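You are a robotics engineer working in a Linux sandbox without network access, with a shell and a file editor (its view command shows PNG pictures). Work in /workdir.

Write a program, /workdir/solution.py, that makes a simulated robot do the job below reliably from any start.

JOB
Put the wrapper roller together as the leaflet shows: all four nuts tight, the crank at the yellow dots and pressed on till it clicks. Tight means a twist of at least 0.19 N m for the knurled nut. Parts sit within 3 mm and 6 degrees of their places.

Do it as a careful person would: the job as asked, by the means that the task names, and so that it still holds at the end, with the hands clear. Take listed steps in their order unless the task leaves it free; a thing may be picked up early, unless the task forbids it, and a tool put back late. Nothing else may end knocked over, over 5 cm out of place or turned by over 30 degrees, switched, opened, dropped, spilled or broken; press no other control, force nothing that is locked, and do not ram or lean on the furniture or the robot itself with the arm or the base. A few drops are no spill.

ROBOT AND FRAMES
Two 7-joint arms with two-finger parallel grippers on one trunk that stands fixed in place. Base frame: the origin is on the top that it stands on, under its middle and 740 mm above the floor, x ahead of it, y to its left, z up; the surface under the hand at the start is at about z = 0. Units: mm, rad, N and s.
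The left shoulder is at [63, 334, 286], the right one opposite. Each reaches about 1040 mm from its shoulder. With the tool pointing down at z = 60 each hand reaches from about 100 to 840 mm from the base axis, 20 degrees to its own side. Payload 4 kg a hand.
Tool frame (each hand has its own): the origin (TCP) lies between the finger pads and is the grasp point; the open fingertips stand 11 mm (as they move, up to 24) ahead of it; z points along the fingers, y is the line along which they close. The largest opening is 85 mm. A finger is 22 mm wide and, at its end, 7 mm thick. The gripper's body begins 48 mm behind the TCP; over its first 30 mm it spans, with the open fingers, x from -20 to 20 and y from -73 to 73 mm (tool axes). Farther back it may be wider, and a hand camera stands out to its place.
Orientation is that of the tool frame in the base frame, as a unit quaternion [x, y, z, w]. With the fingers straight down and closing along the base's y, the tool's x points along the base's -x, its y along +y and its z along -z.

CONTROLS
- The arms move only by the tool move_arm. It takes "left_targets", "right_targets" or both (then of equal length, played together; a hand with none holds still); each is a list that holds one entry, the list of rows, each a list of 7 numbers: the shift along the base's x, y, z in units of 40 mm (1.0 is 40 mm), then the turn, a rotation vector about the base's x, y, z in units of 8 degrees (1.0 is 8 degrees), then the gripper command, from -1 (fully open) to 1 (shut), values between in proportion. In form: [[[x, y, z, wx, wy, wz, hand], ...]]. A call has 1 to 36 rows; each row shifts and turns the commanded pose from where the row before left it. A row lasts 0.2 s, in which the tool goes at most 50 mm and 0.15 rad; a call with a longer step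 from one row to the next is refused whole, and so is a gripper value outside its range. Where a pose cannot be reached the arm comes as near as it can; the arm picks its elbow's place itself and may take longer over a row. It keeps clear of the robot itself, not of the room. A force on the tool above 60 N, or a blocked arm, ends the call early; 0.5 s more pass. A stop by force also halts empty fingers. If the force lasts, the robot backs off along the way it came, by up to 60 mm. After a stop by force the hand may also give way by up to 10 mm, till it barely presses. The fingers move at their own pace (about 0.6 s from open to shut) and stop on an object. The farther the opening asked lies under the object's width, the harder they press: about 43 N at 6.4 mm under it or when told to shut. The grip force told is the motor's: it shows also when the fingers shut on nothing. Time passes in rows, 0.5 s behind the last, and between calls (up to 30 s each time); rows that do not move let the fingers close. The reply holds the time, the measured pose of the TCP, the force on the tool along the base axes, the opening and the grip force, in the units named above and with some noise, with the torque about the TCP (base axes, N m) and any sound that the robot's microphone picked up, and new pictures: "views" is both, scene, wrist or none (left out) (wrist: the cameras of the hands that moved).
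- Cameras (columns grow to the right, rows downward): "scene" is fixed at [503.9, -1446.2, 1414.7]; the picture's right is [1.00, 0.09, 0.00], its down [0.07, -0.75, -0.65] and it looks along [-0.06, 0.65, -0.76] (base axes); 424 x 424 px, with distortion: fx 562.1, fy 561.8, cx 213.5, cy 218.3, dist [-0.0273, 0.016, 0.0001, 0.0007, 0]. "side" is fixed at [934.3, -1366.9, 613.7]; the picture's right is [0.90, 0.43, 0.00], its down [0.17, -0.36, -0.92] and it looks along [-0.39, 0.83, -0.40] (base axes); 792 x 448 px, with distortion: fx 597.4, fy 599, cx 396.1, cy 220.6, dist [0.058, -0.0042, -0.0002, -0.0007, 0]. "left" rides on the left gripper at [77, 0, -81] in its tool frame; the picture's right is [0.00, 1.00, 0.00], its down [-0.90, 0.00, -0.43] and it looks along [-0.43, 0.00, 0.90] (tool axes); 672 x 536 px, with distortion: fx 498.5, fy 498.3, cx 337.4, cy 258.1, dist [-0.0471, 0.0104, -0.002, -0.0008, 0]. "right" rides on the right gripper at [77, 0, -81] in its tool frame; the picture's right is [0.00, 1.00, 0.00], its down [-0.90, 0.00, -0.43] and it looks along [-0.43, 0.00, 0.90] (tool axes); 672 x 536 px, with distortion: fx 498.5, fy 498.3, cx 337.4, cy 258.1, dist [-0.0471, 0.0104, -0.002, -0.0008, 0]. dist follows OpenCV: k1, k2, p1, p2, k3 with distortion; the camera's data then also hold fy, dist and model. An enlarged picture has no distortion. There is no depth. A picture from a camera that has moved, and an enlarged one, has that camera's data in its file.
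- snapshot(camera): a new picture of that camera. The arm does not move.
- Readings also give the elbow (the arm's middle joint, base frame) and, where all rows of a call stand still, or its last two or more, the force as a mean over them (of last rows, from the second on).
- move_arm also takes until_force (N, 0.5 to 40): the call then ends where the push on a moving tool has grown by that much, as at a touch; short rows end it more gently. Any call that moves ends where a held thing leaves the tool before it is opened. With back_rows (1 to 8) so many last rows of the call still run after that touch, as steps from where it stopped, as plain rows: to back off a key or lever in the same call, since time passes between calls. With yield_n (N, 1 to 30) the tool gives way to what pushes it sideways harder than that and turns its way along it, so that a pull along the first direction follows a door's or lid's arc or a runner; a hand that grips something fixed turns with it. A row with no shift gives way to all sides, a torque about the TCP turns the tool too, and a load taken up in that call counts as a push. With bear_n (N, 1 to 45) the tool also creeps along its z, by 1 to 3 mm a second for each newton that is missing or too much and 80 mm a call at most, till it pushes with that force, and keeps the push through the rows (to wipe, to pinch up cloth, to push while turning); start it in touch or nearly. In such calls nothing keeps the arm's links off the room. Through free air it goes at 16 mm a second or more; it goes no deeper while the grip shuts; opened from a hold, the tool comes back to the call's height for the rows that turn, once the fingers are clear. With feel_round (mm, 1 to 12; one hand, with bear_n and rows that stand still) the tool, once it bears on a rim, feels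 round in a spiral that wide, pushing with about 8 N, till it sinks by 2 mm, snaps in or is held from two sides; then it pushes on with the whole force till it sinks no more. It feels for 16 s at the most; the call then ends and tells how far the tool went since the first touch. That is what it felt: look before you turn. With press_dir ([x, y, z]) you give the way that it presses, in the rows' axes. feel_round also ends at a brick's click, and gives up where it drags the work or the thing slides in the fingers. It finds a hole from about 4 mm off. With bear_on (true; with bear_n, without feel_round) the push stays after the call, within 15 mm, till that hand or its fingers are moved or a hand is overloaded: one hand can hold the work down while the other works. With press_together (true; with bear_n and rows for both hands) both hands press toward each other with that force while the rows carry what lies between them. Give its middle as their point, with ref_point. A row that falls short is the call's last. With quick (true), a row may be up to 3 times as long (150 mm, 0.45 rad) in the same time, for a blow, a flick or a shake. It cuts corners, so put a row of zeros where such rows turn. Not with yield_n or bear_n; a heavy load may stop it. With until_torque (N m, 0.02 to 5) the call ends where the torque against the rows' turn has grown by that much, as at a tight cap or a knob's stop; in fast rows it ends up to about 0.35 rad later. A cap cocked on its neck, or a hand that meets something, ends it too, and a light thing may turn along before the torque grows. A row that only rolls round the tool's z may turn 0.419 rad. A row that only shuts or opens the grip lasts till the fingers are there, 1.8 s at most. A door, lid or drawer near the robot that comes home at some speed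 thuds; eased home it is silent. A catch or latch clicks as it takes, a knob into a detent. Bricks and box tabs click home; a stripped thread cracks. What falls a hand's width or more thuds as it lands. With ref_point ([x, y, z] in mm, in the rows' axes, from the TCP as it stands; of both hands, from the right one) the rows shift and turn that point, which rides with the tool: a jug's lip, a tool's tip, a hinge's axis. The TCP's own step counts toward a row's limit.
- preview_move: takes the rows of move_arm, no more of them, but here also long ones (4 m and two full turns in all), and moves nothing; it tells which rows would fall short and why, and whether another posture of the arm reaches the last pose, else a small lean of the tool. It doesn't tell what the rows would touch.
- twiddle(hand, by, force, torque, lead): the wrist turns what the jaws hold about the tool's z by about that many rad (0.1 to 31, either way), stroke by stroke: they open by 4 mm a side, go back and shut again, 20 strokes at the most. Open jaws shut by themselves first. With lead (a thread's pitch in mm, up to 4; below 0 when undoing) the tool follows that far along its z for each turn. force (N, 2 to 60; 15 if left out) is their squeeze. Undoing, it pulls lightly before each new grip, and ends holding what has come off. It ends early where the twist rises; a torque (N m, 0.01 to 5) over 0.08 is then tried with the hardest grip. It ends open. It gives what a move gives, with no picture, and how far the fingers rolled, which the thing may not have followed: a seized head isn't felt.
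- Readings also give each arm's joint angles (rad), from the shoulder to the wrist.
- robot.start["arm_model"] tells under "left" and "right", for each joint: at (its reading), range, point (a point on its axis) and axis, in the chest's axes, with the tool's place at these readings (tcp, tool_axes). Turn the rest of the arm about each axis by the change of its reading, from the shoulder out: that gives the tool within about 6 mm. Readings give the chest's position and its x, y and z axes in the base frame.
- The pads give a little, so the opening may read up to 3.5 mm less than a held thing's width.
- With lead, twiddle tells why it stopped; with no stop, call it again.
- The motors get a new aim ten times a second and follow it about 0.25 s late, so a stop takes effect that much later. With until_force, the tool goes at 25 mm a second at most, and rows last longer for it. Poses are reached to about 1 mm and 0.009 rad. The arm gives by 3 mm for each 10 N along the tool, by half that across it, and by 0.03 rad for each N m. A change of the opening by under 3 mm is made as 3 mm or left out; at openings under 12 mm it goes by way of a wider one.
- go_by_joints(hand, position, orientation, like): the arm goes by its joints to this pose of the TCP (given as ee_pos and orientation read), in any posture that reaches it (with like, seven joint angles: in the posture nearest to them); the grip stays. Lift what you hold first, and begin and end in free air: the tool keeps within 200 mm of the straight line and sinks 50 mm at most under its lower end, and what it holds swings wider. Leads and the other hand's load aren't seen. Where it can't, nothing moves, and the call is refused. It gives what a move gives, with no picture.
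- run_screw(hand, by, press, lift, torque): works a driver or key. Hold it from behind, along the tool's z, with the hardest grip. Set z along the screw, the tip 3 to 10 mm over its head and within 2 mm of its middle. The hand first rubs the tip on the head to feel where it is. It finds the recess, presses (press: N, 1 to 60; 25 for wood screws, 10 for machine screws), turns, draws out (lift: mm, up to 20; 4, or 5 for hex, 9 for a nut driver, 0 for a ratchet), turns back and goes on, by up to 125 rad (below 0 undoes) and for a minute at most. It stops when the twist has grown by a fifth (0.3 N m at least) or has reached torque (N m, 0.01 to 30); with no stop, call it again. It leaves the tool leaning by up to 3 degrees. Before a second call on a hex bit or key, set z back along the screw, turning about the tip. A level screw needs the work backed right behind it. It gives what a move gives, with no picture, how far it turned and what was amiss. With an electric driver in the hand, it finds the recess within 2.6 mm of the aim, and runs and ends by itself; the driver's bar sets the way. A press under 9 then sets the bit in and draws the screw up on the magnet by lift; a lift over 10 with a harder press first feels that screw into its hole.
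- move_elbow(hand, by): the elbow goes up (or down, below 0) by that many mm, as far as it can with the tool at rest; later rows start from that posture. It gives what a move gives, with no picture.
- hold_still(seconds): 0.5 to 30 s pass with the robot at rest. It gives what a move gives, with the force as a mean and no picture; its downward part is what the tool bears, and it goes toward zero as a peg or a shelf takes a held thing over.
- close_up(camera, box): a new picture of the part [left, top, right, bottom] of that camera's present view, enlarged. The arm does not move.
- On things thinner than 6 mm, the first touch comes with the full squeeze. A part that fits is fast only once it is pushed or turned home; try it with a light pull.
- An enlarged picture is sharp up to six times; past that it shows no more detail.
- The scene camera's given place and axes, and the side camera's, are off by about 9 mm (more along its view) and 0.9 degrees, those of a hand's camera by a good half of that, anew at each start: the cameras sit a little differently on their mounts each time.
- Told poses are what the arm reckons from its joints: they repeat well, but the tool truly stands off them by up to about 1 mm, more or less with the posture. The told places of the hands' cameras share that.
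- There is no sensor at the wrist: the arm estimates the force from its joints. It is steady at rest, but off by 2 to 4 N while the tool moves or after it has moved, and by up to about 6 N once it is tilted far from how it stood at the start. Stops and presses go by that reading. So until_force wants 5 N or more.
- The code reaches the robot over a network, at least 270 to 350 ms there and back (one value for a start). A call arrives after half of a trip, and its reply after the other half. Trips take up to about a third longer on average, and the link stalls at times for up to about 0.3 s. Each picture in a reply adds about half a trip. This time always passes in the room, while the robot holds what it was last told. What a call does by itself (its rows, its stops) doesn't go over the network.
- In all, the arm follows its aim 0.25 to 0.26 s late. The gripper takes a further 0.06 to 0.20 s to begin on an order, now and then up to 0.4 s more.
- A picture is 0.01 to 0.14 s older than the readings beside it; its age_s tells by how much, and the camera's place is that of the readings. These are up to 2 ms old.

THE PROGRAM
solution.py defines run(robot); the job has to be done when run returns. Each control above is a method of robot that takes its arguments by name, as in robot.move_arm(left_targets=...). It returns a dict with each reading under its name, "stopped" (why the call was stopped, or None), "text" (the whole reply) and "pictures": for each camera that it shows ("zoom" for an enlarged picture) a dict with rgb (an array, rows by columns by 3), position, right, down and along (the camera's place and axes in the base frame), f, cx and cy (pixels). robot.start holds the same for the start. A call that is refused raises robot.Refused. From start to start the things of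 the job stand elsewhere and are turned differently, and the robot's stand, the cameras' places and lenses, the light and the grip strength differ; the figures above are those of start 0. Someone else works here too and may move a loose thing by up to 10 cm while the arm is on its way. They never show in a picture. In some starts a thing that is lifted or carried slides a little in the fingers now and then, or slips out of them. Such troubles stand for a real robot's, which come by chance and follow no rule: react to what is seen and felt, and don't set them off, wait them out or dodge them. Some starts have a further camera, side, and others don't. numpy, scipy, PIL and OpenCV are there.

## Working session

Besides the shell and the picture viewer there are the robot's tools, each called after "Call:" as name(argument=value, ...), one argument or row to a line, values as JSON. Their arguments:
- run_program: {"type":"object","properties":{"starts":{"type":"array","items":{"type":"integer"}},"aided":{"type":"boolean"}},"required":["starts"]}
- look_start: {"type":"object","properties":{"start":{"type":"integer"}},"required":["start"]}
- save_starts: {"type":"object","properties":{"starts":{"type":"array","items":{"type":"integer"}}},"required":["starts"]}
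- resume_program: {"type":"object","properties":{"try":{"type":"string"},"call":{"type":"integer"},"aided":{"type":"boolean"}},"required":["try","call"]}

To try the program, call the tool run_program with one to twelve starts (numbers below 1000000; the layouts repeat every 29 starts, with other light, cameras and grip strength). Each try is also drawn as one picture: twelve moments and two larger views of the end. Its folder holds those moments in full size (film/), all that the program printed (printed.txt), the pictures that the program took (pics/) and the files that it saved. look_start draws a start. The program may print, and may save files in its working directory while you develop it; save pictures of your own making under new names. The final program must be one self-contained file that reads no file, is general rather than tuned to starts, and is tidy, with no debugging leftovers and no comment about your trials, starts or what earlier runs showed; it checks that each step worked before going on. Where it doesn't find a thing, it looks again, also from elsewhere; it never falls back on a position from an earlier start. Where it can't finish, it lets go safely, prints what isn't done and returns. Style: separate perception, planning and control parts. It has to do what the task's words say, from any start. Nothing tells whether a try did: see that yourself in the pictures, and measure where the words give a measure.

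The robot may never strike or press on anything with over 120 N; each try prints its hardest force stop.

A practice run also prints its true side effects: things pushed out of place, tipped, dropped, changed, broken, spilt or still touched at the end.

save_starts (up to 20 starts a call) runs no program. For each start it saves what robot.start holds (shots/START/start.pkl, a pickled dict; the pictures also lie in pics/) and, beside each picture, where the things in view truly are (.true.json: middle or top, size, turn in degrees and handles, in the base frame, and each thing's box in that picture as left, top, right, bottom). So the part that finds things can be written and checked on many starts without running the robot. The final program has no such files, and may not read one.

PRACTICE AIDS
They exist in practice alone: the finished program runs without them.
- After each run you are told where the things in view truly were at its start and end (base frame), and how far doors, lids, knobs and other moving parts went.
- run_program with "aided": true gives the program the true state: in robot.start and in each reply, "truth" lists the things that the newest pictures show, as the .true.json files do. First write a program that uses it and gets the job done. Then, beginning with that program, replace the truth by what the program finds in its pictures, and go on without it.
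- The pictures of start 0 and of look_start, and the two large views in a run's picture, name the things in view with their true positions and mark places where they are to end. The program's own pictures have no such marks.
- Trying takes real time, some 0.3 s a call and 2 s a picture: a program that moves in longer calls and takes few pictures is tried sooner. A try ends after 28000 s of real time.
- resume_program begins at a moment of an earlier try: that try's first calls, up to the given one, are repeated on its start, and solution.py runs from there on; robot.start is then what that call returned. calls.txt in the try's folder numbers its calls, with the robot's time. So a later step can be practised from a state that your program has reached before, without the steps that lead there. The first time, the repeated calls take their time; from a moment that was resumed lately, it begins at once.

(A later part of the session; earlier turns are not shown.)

```bash
cd /workdir; ls; wc -l src/*.py; cat lg.sh; cat cfg.json; cat /tmp/mon.txt | tail -5
```

```text
__pycache__
build.py
cfg.json
det0.pkl
det1.pkl
dev.py
devlib.py
e0.py
e1.py
ed.py
fix.pkl
lg.sh
lib.py
m1.py
m2.py
m3.py
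m4.py
meas.py
mont.py
ms.py
o0
o1
pics
runs
shots
solution.py
src
src_v1
start0
t1.py
t2.py
t3.py
t4.py
t5.py
t6.py
t7.py
t8.py
truth.pkl
v
x_dev.py
x_survey.py
x_t.py
  183 src/a_geometry.py
  228 src/b_models.py
  293 src/c_perception.py
  291 src/d_finding.py
  363 src/e_planning.py
  131 src/f_control.py
  364 src/g_hand.py
  176 src/h_job.py
 2029 total
#!/bin/bash
# lg.sh RUN : short log
f=$(ls -d /workdir/runs/$1*/ | head -1)log.txt
grep -v '^survey' $f | sed 's/(right hand).*//; s/(left hand).*//' | grep -v "${2:-zzzz}" | cut -c1-220
{"chaos":4,"rate":0.035}
05:28:18 0.09 Mem: 3984 492 3542 13 147 3492 3
05:29:03 0.09 Mem: 3984 494 3542 13 143 3489 3
05:29:48 0.04 Mem: 3984 493 3544 13 142 3491 3
05:30:33 0.02 Mem: 3984 493 3544 13 140 3490 3
05:31:18 0.01 Mem: 3984 494 3544 13 139 3490 3
```

```bash
cd /workdir; cat src/a_geometry.py src/b_models.py
```

```text
import functools
import itertools
from dataclasses import dataclass, field, replace

import cv2
import numpy as np
from scipy.optimize import least_squares
from scipy.spatial import ConvexHull
from scipy.spatial.transform import Rotation

# ======================================================================================
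# GEOMETRY: poses are 4 x 4 matrices, lengths are mm, angles are rad
# ======================================================================================

X, Y, Z = np.eye(3)
DEG = np.pi / 180


def log(*words):
    pass


def pose(position=(0, 0, 0), turn=(0, 0, 0)):
    """The pose with this origin and this rotation (a rotation vector or a matrix)."""
    turn = np.asarray(turn, float)
    result = np.eye(4)
    result[:3, :3] = turn if turn.ndim == 2 else cv2.Rodrigues(turn)[0]
    result[:3, 3] = position
    return result


def spin(axis, angle):
    return pose(turn=np.asarray(axis, float) * angle)


def inverse(a):
    return pose(-a[:3, :3].T @ a[:3, 3], a[:3, :3].T)


def place(a, points):
    return np.asarray(points, float) @ a[:3, :3].T + a[:3, 3]


def rotation_between(a, b):
    """The rotation vector, in the base's axes, that turns pose a into pose b."""
    return Rotation.from_matrix(b[:3, :3] @ a[:3, :3].T).as_rotvec()


def pose_error(a, b):
    """The shift and the turn that take pose a to pose b."""
    return np.r_[b[:3, 3] - a[:3, 3], rotation_between(a, b)]


def heading(a):
    return np.arctan2(a[1, 0], a[0, 0])


def wrap(angle):
    return (angle + np.pi) % (2 * np.pi) - np.pi


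def norm(v):
    return np.linalg.norm(v, axis=-1)


def unit(v):
    v = np.asarray(v, float)
    return v / np.maximum(norm(v), 1e-12)[..., None]


def nudged(a, step, about):
    """Pose a, turned by step[3:] about a point and shifted by step[:3]."""
    return pose(about + step[:3], step[3:]) @ pose(-about) @ a


def across(axis):
    """Two unit vectors at right angles to an axis and to each other."""
    first = unit(np.cross(axis, Z if abs(axis[2]) < 0.9 else Y))
    return first, np.cross(axis, first)


def circle(centre, axis, radius, count):
    """Points on a circle, and its direction at each."""
    first, second = across(axis)
    angle = np.arange(count)[:, None] * 2 * np.pi / count
    return (centre + radius * (np.cos(angle) * first + np.sin(angle) * second),
            np.cos(angle) * second - np.sin(angle) * first)


def box(xs, ys, zs):
    return np.array(list(itertools.product(xs, ys, zs)), float)


def prism(xs, profile):
    """A convex (y, z) profile drawn out along x."""
    return np.array([(x, y, z) for x in xs for y, z in profile], float)


def mirrored(corners, axis):
    return [corners, corners * (1 - 2 * axis)]


class Shape:
    """A rigid thing made of convex blocks and cylinders, with the edges that a camera may see.

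    A cylinder is (one end, the other end, radius); a ring is a drawn circle (centre, axis, radius).
    """

    def __init__(self, blocks=(), cylinders=(), rings=(), pitch=1.5):
        self.cylinders = [(np.array(a, float), np.array(b, float), r) for a, b, r in cylinders]
        self.pitch = pitch
        self.pieces = list(blocks) + [
            np.vstack([circle(end, unit(b - a), r, 16)[0] for end in (a, b)]) for a, b, r in self.cylinders]
        faces = [np.unique(ConvexHull(piece).equations.round(6), axis=0) for piece in self.pieces]
        self.planes = np.tile([0, 0, 0, -1.0], (len(faces), max(map(len, faces)), 1))
        for planes, face in zip(self.planes, faces):
            planes[:len(face)] = face
        self.corners = np.vstack(self.pieces)
        self.centre = (self.corners.min(0) + self.corners.max(0)) / 2
        self.radius = norm(self.corners - self.centre).max()
        self.middles = np.array([piece.mean(0) for piece in self.pieces])
        self.radii = np.array([norm(piece - piece.mean(0)).max() for piece in self.pieces])
        lines = [line for piece, face in zip(blocks, faces) for line in self._creases(piece, face)]
        lines += [circle(np.array(c, float), axis, r, max(12, int(2 * np.pi * r / pitch))) for c, axis, r in rings]
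        self.points = np.vstack([p for p, _ in lines] + [np.zeros((0, 3))])
        self.directions = np.vstack([d for _, d in lines] + [np.zeros((0, 3))])

    def _samples(self, a, b):
        count = max(1, int(norm(b - a) / self.pitch))
        share = (np.arange(count)[:, None] + 0.5) / count
        return a + share * (b - a), np.tile(unit(b - a), (count, 1))

    def _creases(self, piece, face):
        """Samples of a block's edges, without those that lie flat against another block."""
        touching = np.abs(piece @ face[:, :3].T + face[:, 3]) < 1e-3
        for i, j in itertools.combinations(range(len(piece)), 2):
            if np.sum(touching[i] & touching[j]) >= 2:
                points, directions = self._samples(piece[i], piece[j])
                probes = circle(np.zeros(3), directions[0], 0.1, 25)[0]
                filled = (self.distance((points[:, None] + probes).reshape(-1, 3)) < 0).reshape(-1, 25).sum(1)
                keep = (np.abs(filled - 12.5) > 1.2) & (filled < 23)
                yield points[keep], directions[keep]

    def skin(self):
        """Points spread over the surface, for tests of clearance."""
        spacing, layers = np.clip(2.5 * self.pitch, 4, 14), []
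        for piece in self.pieces:
            for a, b, c in piece[ConvexHull(piece).simplices]:
                count = int(max(norm(b - a), norm(c - a), norm(c - b)) / spacing) + 1
                i, j = np.array([(i, j) for i in range(count + 1) for j in range(count + 1 - i)]).T[..., None] / count
                layers.append(a + i * (b - a) + j * (c - a))
        points = np.vstack([self.corners] + layers)
        return points[np.unique(np.round(points / (0.7 * spacing)), axis=0, return_index=True)[1]]

    def distance(self, points):
        """A lower bound of how far points lie outside; below 0 inside."""
        return (self.planes[..., :3] @ points.T + self.planes[..., 3:]).max(1).min(0)

    def hides(self, eye, points, margin=-0.15):
        """Which points the shape, grown by a margin, hides from an eye."""
        normals = self.planes[..., :3]
        height = normals @ eye + self.planes[..., 3] - margin * norm(normals)
        rate = normals @ (points - eye).T
        rate[np.abs(rate) < 1e-9] = 1e-9
        crossing = -height[..., None] / rate
        enter = np.where(rate < 0, crossing, 0).max(1)
        leave = np.where(rate > 0, crossing, 1).min(1)
        return (enter < np.minimum(leave, 1)).any(0)

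    def edges(self, eye):
        """The edge samples that an eye sees, with the flanks of the cylinders: (points, directions)."""
        lines = [(self.points, self.directions)]
        for a, b, radius in self.cylinders:
            axis = unit(b - a)
            toward = eye - a - axis * ((eye - a) @ axis)
            cosine = radius / max(norm(toward), 1.01 * radius)
            for side in (-1, 1):
                out = radius * (cosine * unit(toward) + side * np.sqrt(1 - cosine ** 2) * np.cross(axis, unit(toward)))
                lines.append(self._samples(a + out, b + out))
        points, directions = np.vstack([p for p, _ in lines]), np.vstack([d for _, d in lines])
        seen = ~self.hides(eye, points)
        return points[seen], directions[seen]


# ======================================================================================
# MODELS: the parts, the plate and the robot
# A part's x runs along the rollers and its z up when it is in its place. The plate's
# x points to the yellow dots, and its origin lies on the table under its middle.
# ======================================================================================

PLATE_TOP = 14.0
FRAME_X, ROD_Y, ROD_TOP = 85.0, 30.0, 130.0
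PEG_X, PEG_Y, PEG_TOP = 40.0, 55.0, 26.0
DOTS = np.array([(FRAME_X, -62, PLATE_TOP), (FRAME_X, 62, PLATE_TOP)])
FRAME_HEIGHT, SLOT_FLOOR = 88.5, 22.0
BLOCK_HEIGHT, BLOCK_AXIS = 33.0, 25.6
BAR_HEIGHT, NUT_HEIGHT = 12.0, 14.0
THREAD_LENGTH, THREAD_PITCH = 6.0, 1.0
RAMP_LOW, RAMP_HIGH = 35.0, 58.0
SHAFT_END, HUB_DEPTH, CRANK_THROW = 120.0, 14.0, 44.0
CRADLE_AXIS, CRADLE_PITCH = 29.0, 70.0


def plate_shape():
    rods = [(x, y) for x in (-FRAME_X, FRAME_X) for y in (-ROD_Y, ROD_Y)]
    pegs = [(x, y) for x in (-PEG_X, PEG_X) for y in (-PEG_Y, PEG_Y)]
    return Shape([box((-102.6, 102.6), (-79.6, 79.6), (2, PLATE_TOP))],
                 [((*p, PLATE_TOP), (*p, ROD_TOP - 1), 2.9) for p in rods]
                 + [((*p, PLATE_TOP), (*p, PEG_TOP - 1), 4.1) for p in pegs],
                 [(dot, Z, 8.0) for dot in DOTS] + [((*p, PEG_TOP), Z, 3.0) for p in pegs]
                 + [((*p, ROD_TOP), Z, 1.95) for p in rods], pitch=2.5)


def frame_shape():
    post = prism((-9, 9), [(12.5, 0), (41, 0), (41, FRAME_HEIGHT), (14.5, FRAME_HEIGHT), (12.5, FRAME_HEIGHT - 3)])
    return Shape(mirrored(post, Y) + [box((-9, 9), (-12.5, 12.5), (0, SLOT_FLOOR))],
                 rings=[((0, y, FRAME_HEIGHT), Z, 4.0) for y in (-ROD_Y, ROD_Y)])


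def block_shape():
    cheek = prism((-13, 13), [(5.4, 0), (12, 0), (12, BLOCK_HEIGHT), (7.4, BLOCK_HEIGHT), (5.4, BLOCK_HEIGHT - 3)])
    flanges = [f for pair in mirrored(box((9.75, 13), (12, 16.5), (0, BLOCK_HEIGHT)), Y) for f in mirrored(pair, X)]
    return Shape(mirrored(cheek, Y) + flanges + [box((-13, 13), (-5.4, 5.4), (0, BLOCK_AXIS - 5))], pitch=1.2)


def bar_shape():
    return Shape([box((-9, 9), (-41, 41), (0, BAR_HEIGHT))],
                 rings=[((0, y, z), Z, 4.0) for y in (-ROD_Y, ROD_Y) for z in (0, BAR_HEIGHT)])


def nut_shape():
    """A knurled disc on a collar."""
    return Shape(cylinders=[((0, 0, 4), (0, 0, NUT_HEIGHT - 0.3), 12.5), ((0, 0, 0), (0, 0, 4), 7)],
                 rings=[((0, 0, z), Z, r) for z, r in ((NUT_HEIGHT, 12.5), (NUT_HEIGHT, 4.15), (4, 12.8), (0, 7), (0, 4.15))],
                 pitch=0.8)


def ramp_shape():
    return Shape([prism((-66, 66), [(-20, 0), (20, 0), (20, RAMP_HIGH), (-20, RAMP_LOW)])], pitch=2)


def roller_shape(end):
    """A roller about its axis; its gear is at -x."""
    return Shape(cylinders=[(-69 * X, 69 * X, 16), (-100 * X, (end - 1) * X, 5), (-109 * X, -100 * X, 16.5)],
                 rings=[(x * X, X, r) for x, r in ((-69.3, 16), (69.3, 16), (end, 4), (-100, 16.5), (-109, 16.5))])


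def crank_shape():
    """The crank as it hangs, about the mouth of its hub."""
    low = -CRANK_THROW * Z
    return Shape([box((17, 22), (-9, 9), (-CRANK_THROW, 0))],
                 [(0 * X, 22 * X, 10), (low + 17 * X, low + 22 * X, 10), (low + 24 * X, low + 60.5 * X, 10)],
                 [(0 * X, X, 10), (0 * X, X, 5.5), (22 * X, X, 10), (low + 17 * X, X, 10), (low + 24 * X, X, 10),
                  (low + 60.5 * X, X, 10), (low + 62.5 * X, X, 8)], pitch=1.2)


def cradle_shape():
    """The rollers' cradle, about the table point midway between them."""
    half = CRADLE_PITCH / 2
    walls = [box((79.5, 91), (-half - 24.5, half + 24.5), (8, CRADLE_AXIS - 5))]
    walls += [box((79.5, 91), ys, (CRADLE_AXIS - 5, 32))
              for ys in ((-half - 24.5, -half - 6.2), (6.2 - half, half - 6.2), (half + 6.2, half + 24.5))]
    return Shape([box((-100, 100), (-half - 24.5, half + 24.5), (0, 8))] + [w for p in walls for w in mirrored(p, X)],
                 pitch=2.5)


PLATE, CRADLE = plate_shape(), cradle_shape()
GEAR = Shape(cylinders=[(-109 * X, -100 * X, 16.5)])
LEAFLET = Shape([prism((-210, 210), [(0, 0), (165, 286), (165, 0)])], pitch=4)
WALL = Shape([box((-900, 900), (165, 300), (0, 900))], pitch=100)
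CRADLE_Y, LEAFLET_Y = 165.0, 255.0


@dataclass
class Pinch:
    """Where a part may be gripped: the jaws close along an axis and reach down past a point by some depth."""
    point: tuple
    axis: np.ndarray
    width: float
    depth: float
    cost: float = 0.0


@dataclass
class Part:
    """A kind of part.

    It is sought by patches of its paint, of about this size and up to spread mm from its mark (or else its
    middle), and is taken as found with these shares of its edges and of its paint. It can be fitted after
    each of its turns, and may lie with any of its rests upward. A round part has a spindle.
    """
    shape: Shape
    paint: str
    patch: float
    spread: float
    proof: tuple
    turns: list
    rests: list
    pinches: list
    spindle: np.ndarray = None
    mark: np.ndarray = None

    def __post_init__(self):
        self.mark = self.shape.centre if self.mark is None else self.mark


def roller_part(end, paint):
    return Part(roller_shape(end), paint, 12, 16, (0.5, 0), NO_TURN, [Z],
                [Pinch((x, 0, 0), Y, 32, 9, abs(x) / 50) for x in (0, -20, 20)], X, -104.5 * X)


NO_TURN, HALF_TURN = [np.eye(4)], [np.eye(4), spin(Z, np.pi)]
PARTS = {
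    "frame": Part(frame_shape(), "red", 36, 30, (0.65, 0.3), HALF_TURN, [Z, X, Y, -Y, -X, -Z],
                  [Pinch((0, y, z), axis, width, 15, cost) for y in (-26.75, 26.75)
                   for z, axis, width, cost in ((72, X, 18, 0), (72, Y, 28.5, 0.6), (16, X, 18, 1))]),
    "block": Part(block_shape(), "brass", 16, 14, (0.55, 0.15), HALF_TURN, [Z, X, Y, -Y, -X, -Z],
                  [Pinch((0, 0, 24), X, 26, 9), Pinch((0, 0, 24), Y, 33, 9, 1.0)]),
    "bar": Part(bar_shape(), "black", 18, 35, (0.66, 0.15),
                HALF_TURN + [pose(BAR_HEIGHT * Z, np.pi * Y) @ turn for turn in HALF_TURN], [Z, X, -Z, -X],
                [Pinch((0, y, 6), X, 18, 4) for y in (-30, 0, 30)] + [Pinch((0, 0, 6), Z, BAR_HEIGHT, 2)]),
    "nut": Part(nut_shape(), "hole", 4.5, 7, (0.64, 0.02), [spin(Z, a * DEG) for a in range(0, 360, 30)], [Z, X, -X, -Z],
                [Pinch((0, 0, 8), spin(Z, a * DEG)[:3, 0], 25, 6) for a in range(0, 180, 30)], Z),
    "ramp": Part(ramp_shape(), "wood", 44, 50, (0.72, 0.6), NO_TURN, [Z],
                 [Pinch((x, 0, RAMP_LOW), Y, 40, 7, abs(x) / 50) for x in (0, -20, 20)]),
    "drive roller": roller_part(SHAFT_END, "brass"),
    "pressure roller": roller_part(100, "blue"),
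    "crank": Part(crank_shape(), "black", 18, 16, (0.58, 0.25), [spin(X, -np.pi / 2), spin(X, np.pi / 2)], [Y, -Y],
                  [Pinch((35, 0, -CRANK_THROW), Z, 20, 8), Pinch((50, 0, -CRANK_THROW), Y, 20, 8)],
                  mark=np.array([42, 0, -CRANK_THROW])),
}


@dataclass(eq=False)
class Step:
    """One part going to its seat on the plate.

    It comes from one way, and meets its guides (earlier steps, or else the plate) at entry mm from
    where it is let go; that is its seat, shifted by the release.
    """
    name: str
    kind: str
    seat: np.ndarray
    entry: float
    guides: tuple = ()
    way: tuple = (0, 0, 1)
    release: np.ndarray = field(default_factory=pose)


def leaflet_steps():
    """The steps in the leaflet's order."""
    ends = {"plain": -FRAME_X, "dotted": FRAME_X}
    frame_top = PLATE_TOP + FRAME_HEIGHT
    bar_top = frame_top + BAR_HEIGHT
    steps = [Step(f"{end} frame", "frame", pose((x, 0, PLATE_TOP)), ROD_TOP - PLATE_TOP) for end, x in ends.items()]
    for level, roller, z in (("lower", "drive roller", PLATE_TOP + SLOT_FLOOR),
                             ("upper", "pressure roller", PLATE_TOP + SLOT_FLOOR + BLOCK_HEIGHT)):
        blocks = [Step(f"{level} {end} block", "block", pose((x, 0, z)), frame_top - z, (f"{end} frame",))
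                  for end, x in ends.items()]
        steps += blocks + [Step(roller, roller, pose((0, 0, z + BLOCK_AXIS)), BLOCK_HEIGHT - BLOCK_AXIS + 16.5,
                                tuple(block.name for block in blocks))]
    steps += [Step(f"{end} bar", "bar", pose((x, 0, frame_top)), ROD_TOP - frame_top) for end, x in ends.items()]
    steps += [Step(f"{end} {side} nut", "nut", pose((x, y, bar_top)), ROD_TOP - bar_top - THREAD_LENGTH,
                   release=pose(THREAD_LENGTH * Z))
              for end, x in ends.items() for side, y in (("front", -ROD_Y), ("back", ROD_Y))]
    steps += [Step(f"{side} ramp", "ramp", pose((0, y, PLATE_TOP)) @ spin(Z, turn), 7,
                   release=pose((0, 0, 8), 10 * DEG * X))
              for side, y, turn in (("front", -PEG_Y, 0), ("back", PEG_Y, np.pi))]
    hub = pose((SHAFT_END - HUB_DEPTH, 0, PLATE_TOP + SLOT_FLOOR + BLOCK_AXIS))
    return steps + [Step("crank", "crank", hub, HUB_DEPTH + 2, ("drive roller",), (1, 0, 0))]


STEPS = leaflet_steps()

TOOL_DOWN = pose(turn=np.diag([-1.0, 1, -1]))
FULL_OPENING = 85.0


def tip_reach(opening):
    """How far the fingertips stand ahead of the TCP."""
    return np.sqrt(57.5 ** 2 - (opening / 2 - 5.7) ** 2) - 33.0


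@functools.cache
def finger_shape(opening):
    """The fingers and their linkages in the tool frame, at an opening in whole mm."""
    face, tip = opening / 2, tip_reach(opening)
    knuckle = 62 + 11 * np.sqrt(opening / FULL_OPENING)
    finger = [box((-11, 11), (face, face + 7.5), (tip - 38, tip)),
              box((-11, 11), (face + 7.5, face + 13.5), (tip - 40, tip - 5)),
              prism((-19.5, 19.5), [(face + 1.5, tip - 41), (face + 13, tip - 39), (20, -80), (7, -78)]),
              prism((-13.5, 13.5), [(face + 13, tip - 38), (face + 28, tip - 44), (face + 32, tip - 51),
                                    (knuckle, -73), (knuckle, -92), (30, -92)])]
    return Shape([piece for part in finger for piece in mirrored(part, Y)], pitch=12)


@functools.cache
def hand_shape(opening):
    """The whole gripper with its camera and the wrist."""
    body = [box((-20, 20), (-22, 22), (-80, -50)), box((-26, 26), (-44, 44), (-120, -75)),
            box((35, 97), (-14, 14), (-125, -76)), box((-60, -35), (-16, 16), (-122, -78)),
            box((25, 74), (-49, 49), (-170, -132))]
    return Shape(finger_shape(opening).pieces + body, [(-92 * Z, -145 * Z, 39), (-145 * Z, -355 * Z, 48)], pitch=12)


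def stand_shape(shoulders):
    """The robot's fixed parts: the post in its middle and the arms' columns."""
    return Shape([box((-108, 70), (-30, 30), (80, 122))],
                 [((0, 0, 0), (0, 0, 85), 53), ((-4, 0, 110), (-200, 0, 820), 23)]
                 + [((x, y, 0), (x, y, z + 50), 50) for x, y, z in shoulders], pitch=12)
```

```bash
cd /workdir; cat src/c_perception.py
```

```text
# ======================================================================================
# PERCEPTION: models fitted to the edges in the hand camera's pictures
# ======================================================================================

@dataclass(eq=False)
class Body:
    """A shape at a pose in the base frame."""
    shape: Shape
    pose: np.ndarray
    kind: str = ""

    def centre(self):
        return place(self.pose, self.shape.centre)

    def corners(self):
        return place(self.pose, self.shape.corners)

    def at(self, new_pose):
        return Body(self.shape, new_pose, self.kind)

    def hides(self, eye, points, margin=-0.15):
        back, rays = inverse(self.pose), unit(points - eye)
        hidden = norm(np.cross(rays, self.centre - eye)) < self.shape.radius + 2 * abs(margin)
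        if hidden.any():
            hidden[hidden] = self.shape.hides(place(back, eye), place(back, points[hidden]), margin)
        return hidden

    def distance(self, points):
        return self.shape.distance(place(inverse(self.pose), points))

    def gap_to(self, other, most=30.0):
        """The distance to another body, as far as it is under the most that matters."""
        small, large = sorted((self, other), key=lambda body: body.shape.radius)
        if norm(small.centre - large.centre) > small.shape.radius + large.shape.radius + most:
            return most
        relative = inverse(large.pose) @ small.pose
        if (large.shape.distance(place(relative, small.shape.middles)) - small.shape.radii).min() > most:
            return most
        return min(most, large.shape.distance(place(relative, small.shape.skin)).min())

    def overlaps(self, other):
        return self.gap_to(other, 0.0) < -2.5


def told_camera(picture):
    u, _, vt = np.linalg.svd(np.array([picture["right"], picture["down"], picture["along"]], float).T)
    return pose(picture["position"], u @ vt)


def direction_bins(normals):
    """Which of eight directions each of some edge normals has."""
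    return np.round(np.arctan2(normals[:, 1], normals[:, 0]) * 8 / np.pi).astype(int) % 8


class View:
    """A picture, where it was taken from, and the hand that stood before the lens."""

    def __init__(self, picture, mount_error, hand):
        self.rgb = np.asarray(picture["rgb"])
        self.size = np.array(self.rgb.shape[1::-1])
        self.told = told_camera(picture)
        self.mount_error = mount_error
        self.hand = hand
        self.traced = (None,)
        self.focal = np.array([picture["f"], picture.get("fy") or picture["f"]])
        self.middle = np.array([picture["cx"], picture["cy"]])
        self.bend = np.zeros(5) if picture.get("dist") is None else np.asarray(picture["dist"], float)

    @property
    def camera(self):
        return self.told @ self.mount_error

    @property
    def eye(self):
        return self.camera[:3, 3]

    def scale(self, point):
        """Pixels for each mm at a point."""
        return self.focal[0] / max((point - self.eye) @ self.camera[:3, 2], 20)

    def project(self, points):
        local = place(inverse(self.camera), points)
        x, y = np.clip(local[..., :2] / np.maximum(local[..., 2:], 1), -1.5, 1.5).T
        k1, k2, p1, p2, k3 = self.bend
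        r = x * x + y * y
        gain = 1 + r * (k1 + r * (k2 + r * k3))
        bent = [x * gain + 2 * p1 * x * y + p2 * (r + 2 * x * x), y * gain + p1 * (r + 2 * y * y) + 2 * p2 * x * y]
        return np.array(bent).T * self.focal + self.middle

    def cast(self, pixels, height):
        """Where the rays through pixels meet a level plane."""
        flat = (np.asarray(pixels, float).reshape(-1, 1, 2) - self.middle) / self.focal
        flat = cv2.undistortPoints(flat, np.eye(3), self.bend).reshape(-1, 2)
        rays = np.c_[flat, np.ones(len(flat))] @ self.camera[:3, :3].T
        return self.eye + rays * ((height - self.eye[2]) / np.minimum(rays[:, 2], -0.05))[:, None]

    def contains(self, pixels, border=3):
        return ((pixels >= border) & (pixels < self.size - border)).all(-1)

    def shows(self, points, blockers=()):
        """Which points lie in the picture with nothing known before them."""
        seen = self.contains(self.project(points))
        for body, margin in [(self.hand, 0.8)] + [(body, -0.15) for body in blockers]:
            if seen.any():
                seen[seen] = ~body.hides(self.eye, points[seen], margin)
        return seen

    def silhouette(self, body):
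        mask = np.zeros(self.rgb.shape[:2], np.uint8)
        for piece in body.shape.pieces:
            points = place(body.pose, piece)
            if ((points - self.eye) @ self.camera[:3, 2]).min() > 10:
                cv2.fillConvexPoly(mask, cv2.convexHull(np.round(self.project(points)).astype(np.int32)), 1)
        return mask > 0

    def smooth(self):
        return cv2.GaussianBlur(self.rgb.astype(np.float32), (0, 0), 0.8)

    def slopes(self):
        return [cv2.Sobel(self.smooth, cv2.CV_32F, dx, 1 - dx, scale=1 / 8) for dx in (1, 0)]

    def grain(self):
        """The slope that the picture's noise alone gives."""
        return max(0.5, float(np.median(norm(self.slopes[0][::3, ::3]))))

    def edge_maps(self):
        """For each of eight directions, how clearly an edge with that normal passes each pixel."""
        gx, gy = self.slopes
        ways = [(np.float32(np.cos(a)), np.float32(np.sin(a))) for a in np.arange(8) * np.pi / 8]
        return [np.clip(((norm(gx * c + gy * s) - 1.5 * norm(gy * c - gx * s)) / self.grain - 1) / 5, 0, 1)
                for c, s in ways]

    def trace(self, body, blockers=(), everywhere=False):
        """The body's edge samples in sight: points, their pixels and the edges' normals in the picture."""
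        points, directions = body.shape.edges(place(inverse(body.pose), self.eye))
        points, directions = place(body.pose, points), directions @ body.pose[:3, :3].T
        seen = norm(np.cross(directions, unit(points - self.eye))) > 0.2
        if not everywhere:
            seen &= self.shows(points, blockers)
        points, directions = points[seen], directions[seen]
        pixels = self.project(points)
        along = unit(self.project(points + 0.1 * directions) - pixels)
        return points, pixels, along[:, ::-1] * (-1, 1)

    def nearest_edges(self, pixels, normals, reach):
        """For each sample, the offset along its normal to the likeliest edge, and a weight from 0 to 1."""
        steps = np.arange(-np.ceil(reach) - 1, np.ceil(reach) + 2)
        along = normals[:, ::-1] * (1, -1)
        line = pixels[:, None] + steps[:, None] * normals[:, None]
        gx, gy = [sum(cv2.remap(slope, (line + k * along[:, None]).astype(np.float32), None, cv2.INTER_LINEAR)
                      for k in (-1.5, 0, 1.5)) / 3 for slope in self.slopes]
        nx, ny = normals.T[..., None, None]
        strength = norm(gx * nx + gy * ny)
        aligned = np.maximum(strength - 1.5 * norm(gy * nx - gx * ny), 0)
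        before, here, after = strength[:, :-2], strength[:, 1:-1], strength[:, 2:]
        peaks = aligned[:, 1:-1] * ((here >= before) & (here >= after))
        best = (np.sqrt(peaks) * np.exp(-0.5 * (steps[1:-1] / (0.6 * reach + 0.5)) ** 2)).argmax(1)
        a, b, c, peak = (table[np.arange(len(best)), best] for table in (before, here, after, peaks))
        offsets = steps[1:-1][best] + np.clip(0.5 * (a - c) / np.minimum(a - 2 * b + c, -1e-6), -1, 1)
        return offsets, np.clip((peak / self.grain - 1) / 5, 0, 1)

    def pulls(self, body, reach, blockers=()):
        """How the picture pulls on each edge sample: points, pixels per mm of shift, offsets, weights."""
        points, pixels, normals = self.trace(body, blockers)
        if not len(points):
            return points, points, np.zeros(0), np.zeros(0)
        offsets, weights = self.nearest_edges(pixels, normals, reach)
        gains = np.array([((self.project(points + 0.01 * axis) - pixels) * normals).sum(1) / 0.01 for axis in (X, Y, Z)])
        return points, gains.T, offsets, weights

    def support(self, body, blockers=()):
        """The share of the body's edges in sight that the picture bears out; each direction counts alike."""
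        _, pixels, normals = self.trace(body, blockers)
        if not len(pixels):
            return 0.0
        slack = max(1.3, 0.45 * self.scale(body.centre))
        offsets, weights = self.nearest_edges(pixels, normals, slack + 1)
        alike = (np.abs(normals @ normals.T) > 0.92).mean(1)
        return float(np.average(weights * (np.abs(offsets) < slack), weights=1 / (alike + 0.08)))

    def wide_maps(self):
        return np.array([cv2.GaussianBlur(cv2.dilate(m, np.ones((9, 9))), (0, 0), 3) for m in self.edge_maps])

    def evidence(self, body, like):
        """Roughly how well a body lies on the picture's edges, judged by those that show of one nearly like it."""
        if self.traced[0] is not like:
            points, _, normals = self.trace(like)
            self.traced = like, place(inverse(like.pose), points), direction_bins(normals)
        _, points, bins = self.traced
        columns, rows = np.clip(np.round(self.project(place(body.pose, points))).astype(int), 0, self.size - 1).T
        return float(self.wide_maps[bins, rows, columns].sum())

    def sight(self, body, blockers=()):
        """The share of the edges on the body's near side that are in sight."""
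        seen = self.shows(self.trace(body, everywhere=True)[0], blockers)
        return float(seen.sum() / max(len(seen), 1))


ON_TABLE = np.array([20, 20, 1e-3, 1e-5, 1e-5, 0.5])


def refine(views, body, leeway=ON_TABLE, reach=3.0, blockers=(), axes=np.eye(3), rounds=6, about=None):
    """Fit a body to the edges in some views.

    leeway tells how far it may plausibly shift along and turn about the given axes; reach (mm) how far
    the edges are sought at first.
    """
    about, total = body.centre if about is None else about, np.zeros(6)
    to_base = np.kron(np.eye(2), axes)
    for share in np.linspace(0, 1, rounds):
        matrix = np.diag(8.0 / leeway ** 2)
        vector = -matrix @ total
        for view in views:
            pixels = max(reach * view.scale(about), 2.0) ** (1 - share) * 2.0 ** share
            points, gains, offsets, weights = view.pulls(body, pixels, blockers)
            rows = np.c_[gains, np.cross(points - about, gains)] @ to_base
            weights = weights / (1 + (offsets / (0.4 * pixels)) ** 2)
            matrix += rows.T @ (rows * weights[:, None])
            vector += rows.T @ (offsets * weights)
        step = np.linalg.solve(matrix, vector)
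        total += step
        body = body.at(nudged(body.pose, to_base @ step, about))
    return body


def find_dots(view):
    """Pixels of the flat yellow spots that are as large and as round as the plate's dots."""
    r, g, b = view.smooth.transpose(2, 0, 1) + 1
    mask = ((g - b) / r > 0.25) & (g / r > 0.62) & (g / r < 1.05) & (g > 70)
    count, labels, stats, _ = cv2.connectedComponentsWithStats(mask.astype(np.uint8))
    dots = []
    for index in np.flatnonzero((stats[:, 4] > 60) & (stats[:, 4] < 6000)):
        pixels = np.argwhere(labels == index)[:, ::-1]
        spread = 2 * np.sqrt(np.linalg.eigvalsh(np.cov(view.cast(pixels, PLATE_TOP)[:, :2].T)))
        if 6.8 < spread[0] and spread[1] < min(10.5, 1.2 * spread[0]):
            dots.append(pixels.mean(0))
    return dots


def find_plate(view, blockers=()):
    """The plate, from its two dots and its edges, or None."""
    spots = [view.cast(dot, PLATE_TOP)[0] for dot in find_dots(view)]
    found = []
    for first, second in itertools.permutations(spots, 2):
        if abs(norm(second - first) - norm(DOTS[1] - DOTS[0])) < 9:
            turn = spin(Z, np.arctan2(*(second - first)[1::-1]) - np.pi / 2)
            guess = Body(PLATE, pose((first + second) / 2 - place(turn, DOTS.mean(0))) @ turn, "plate")
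            loose = refine([view], guess, np.array([20, 20, 10, 0.02, 0.02, 0.5]), 5, blockers, rounds=8)
            found.append((view.support(loose, blockers), len(found), guess))
    return max(found)[2] if found and max(found)[0] > 0.3 else None


def calibrate(views, plate, blockers):
    """How the camera truly sits on its mount, and the plate, from views of the plate from many sides."""
    leeway = np.array([6, 6, 6, 0.012, 0.012, 0.012, 30, 30, 0.3, 0.2])

    def apply(values):
        for view in views:
            view.mount_error = pose(values[:3], values[3:6])
        return plate.at(pose(values[6:9]) @ plate.pose @ spin(Z, values[9]))

    sightings = [(view, dot) for view in views for dot in find_dots(view)]

    def dot_errors(values):
        dots = place(apply(values).pose, DOTS)
        errors = [min(view.project(dots) - dot, key=norm) for view, dot in sightings]
        return np.concatenate(errors + [values / leeway])

    values = least_squares(dot_errors, np.zeros(10), x_scale=leeway, loss="soft_l1").x
    for reach in (6, 5, 4, 3, 2.5, 2, 2):
        body = apply(values)
        matrix = np.diag(8.0 / leeway ** 2)
        vector = -matrix @ values
        for view in views:
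            points, gains, offsets, weights = view.pulls(body, reach, blockers)
            axes = view.camera[:3, :3]
            rows = np.c_[-gains @ axes, -np.cross(points - view.eye, gains) @ axes,
                         gains, np.cross(points - body.pose[:3, 3], gains)[:, 2]]
            weights = weights / (1 + (offsets / (0.4 * reach)) ** 2)
            matrix += rows.T @ (rows * weights[:, None])
            vector += rows.T @ (offsets * weights)
        values = values + np.linalg.solve(matrix, vector)
    plate = apply(values)
    return views[0].mount_error, plate
```

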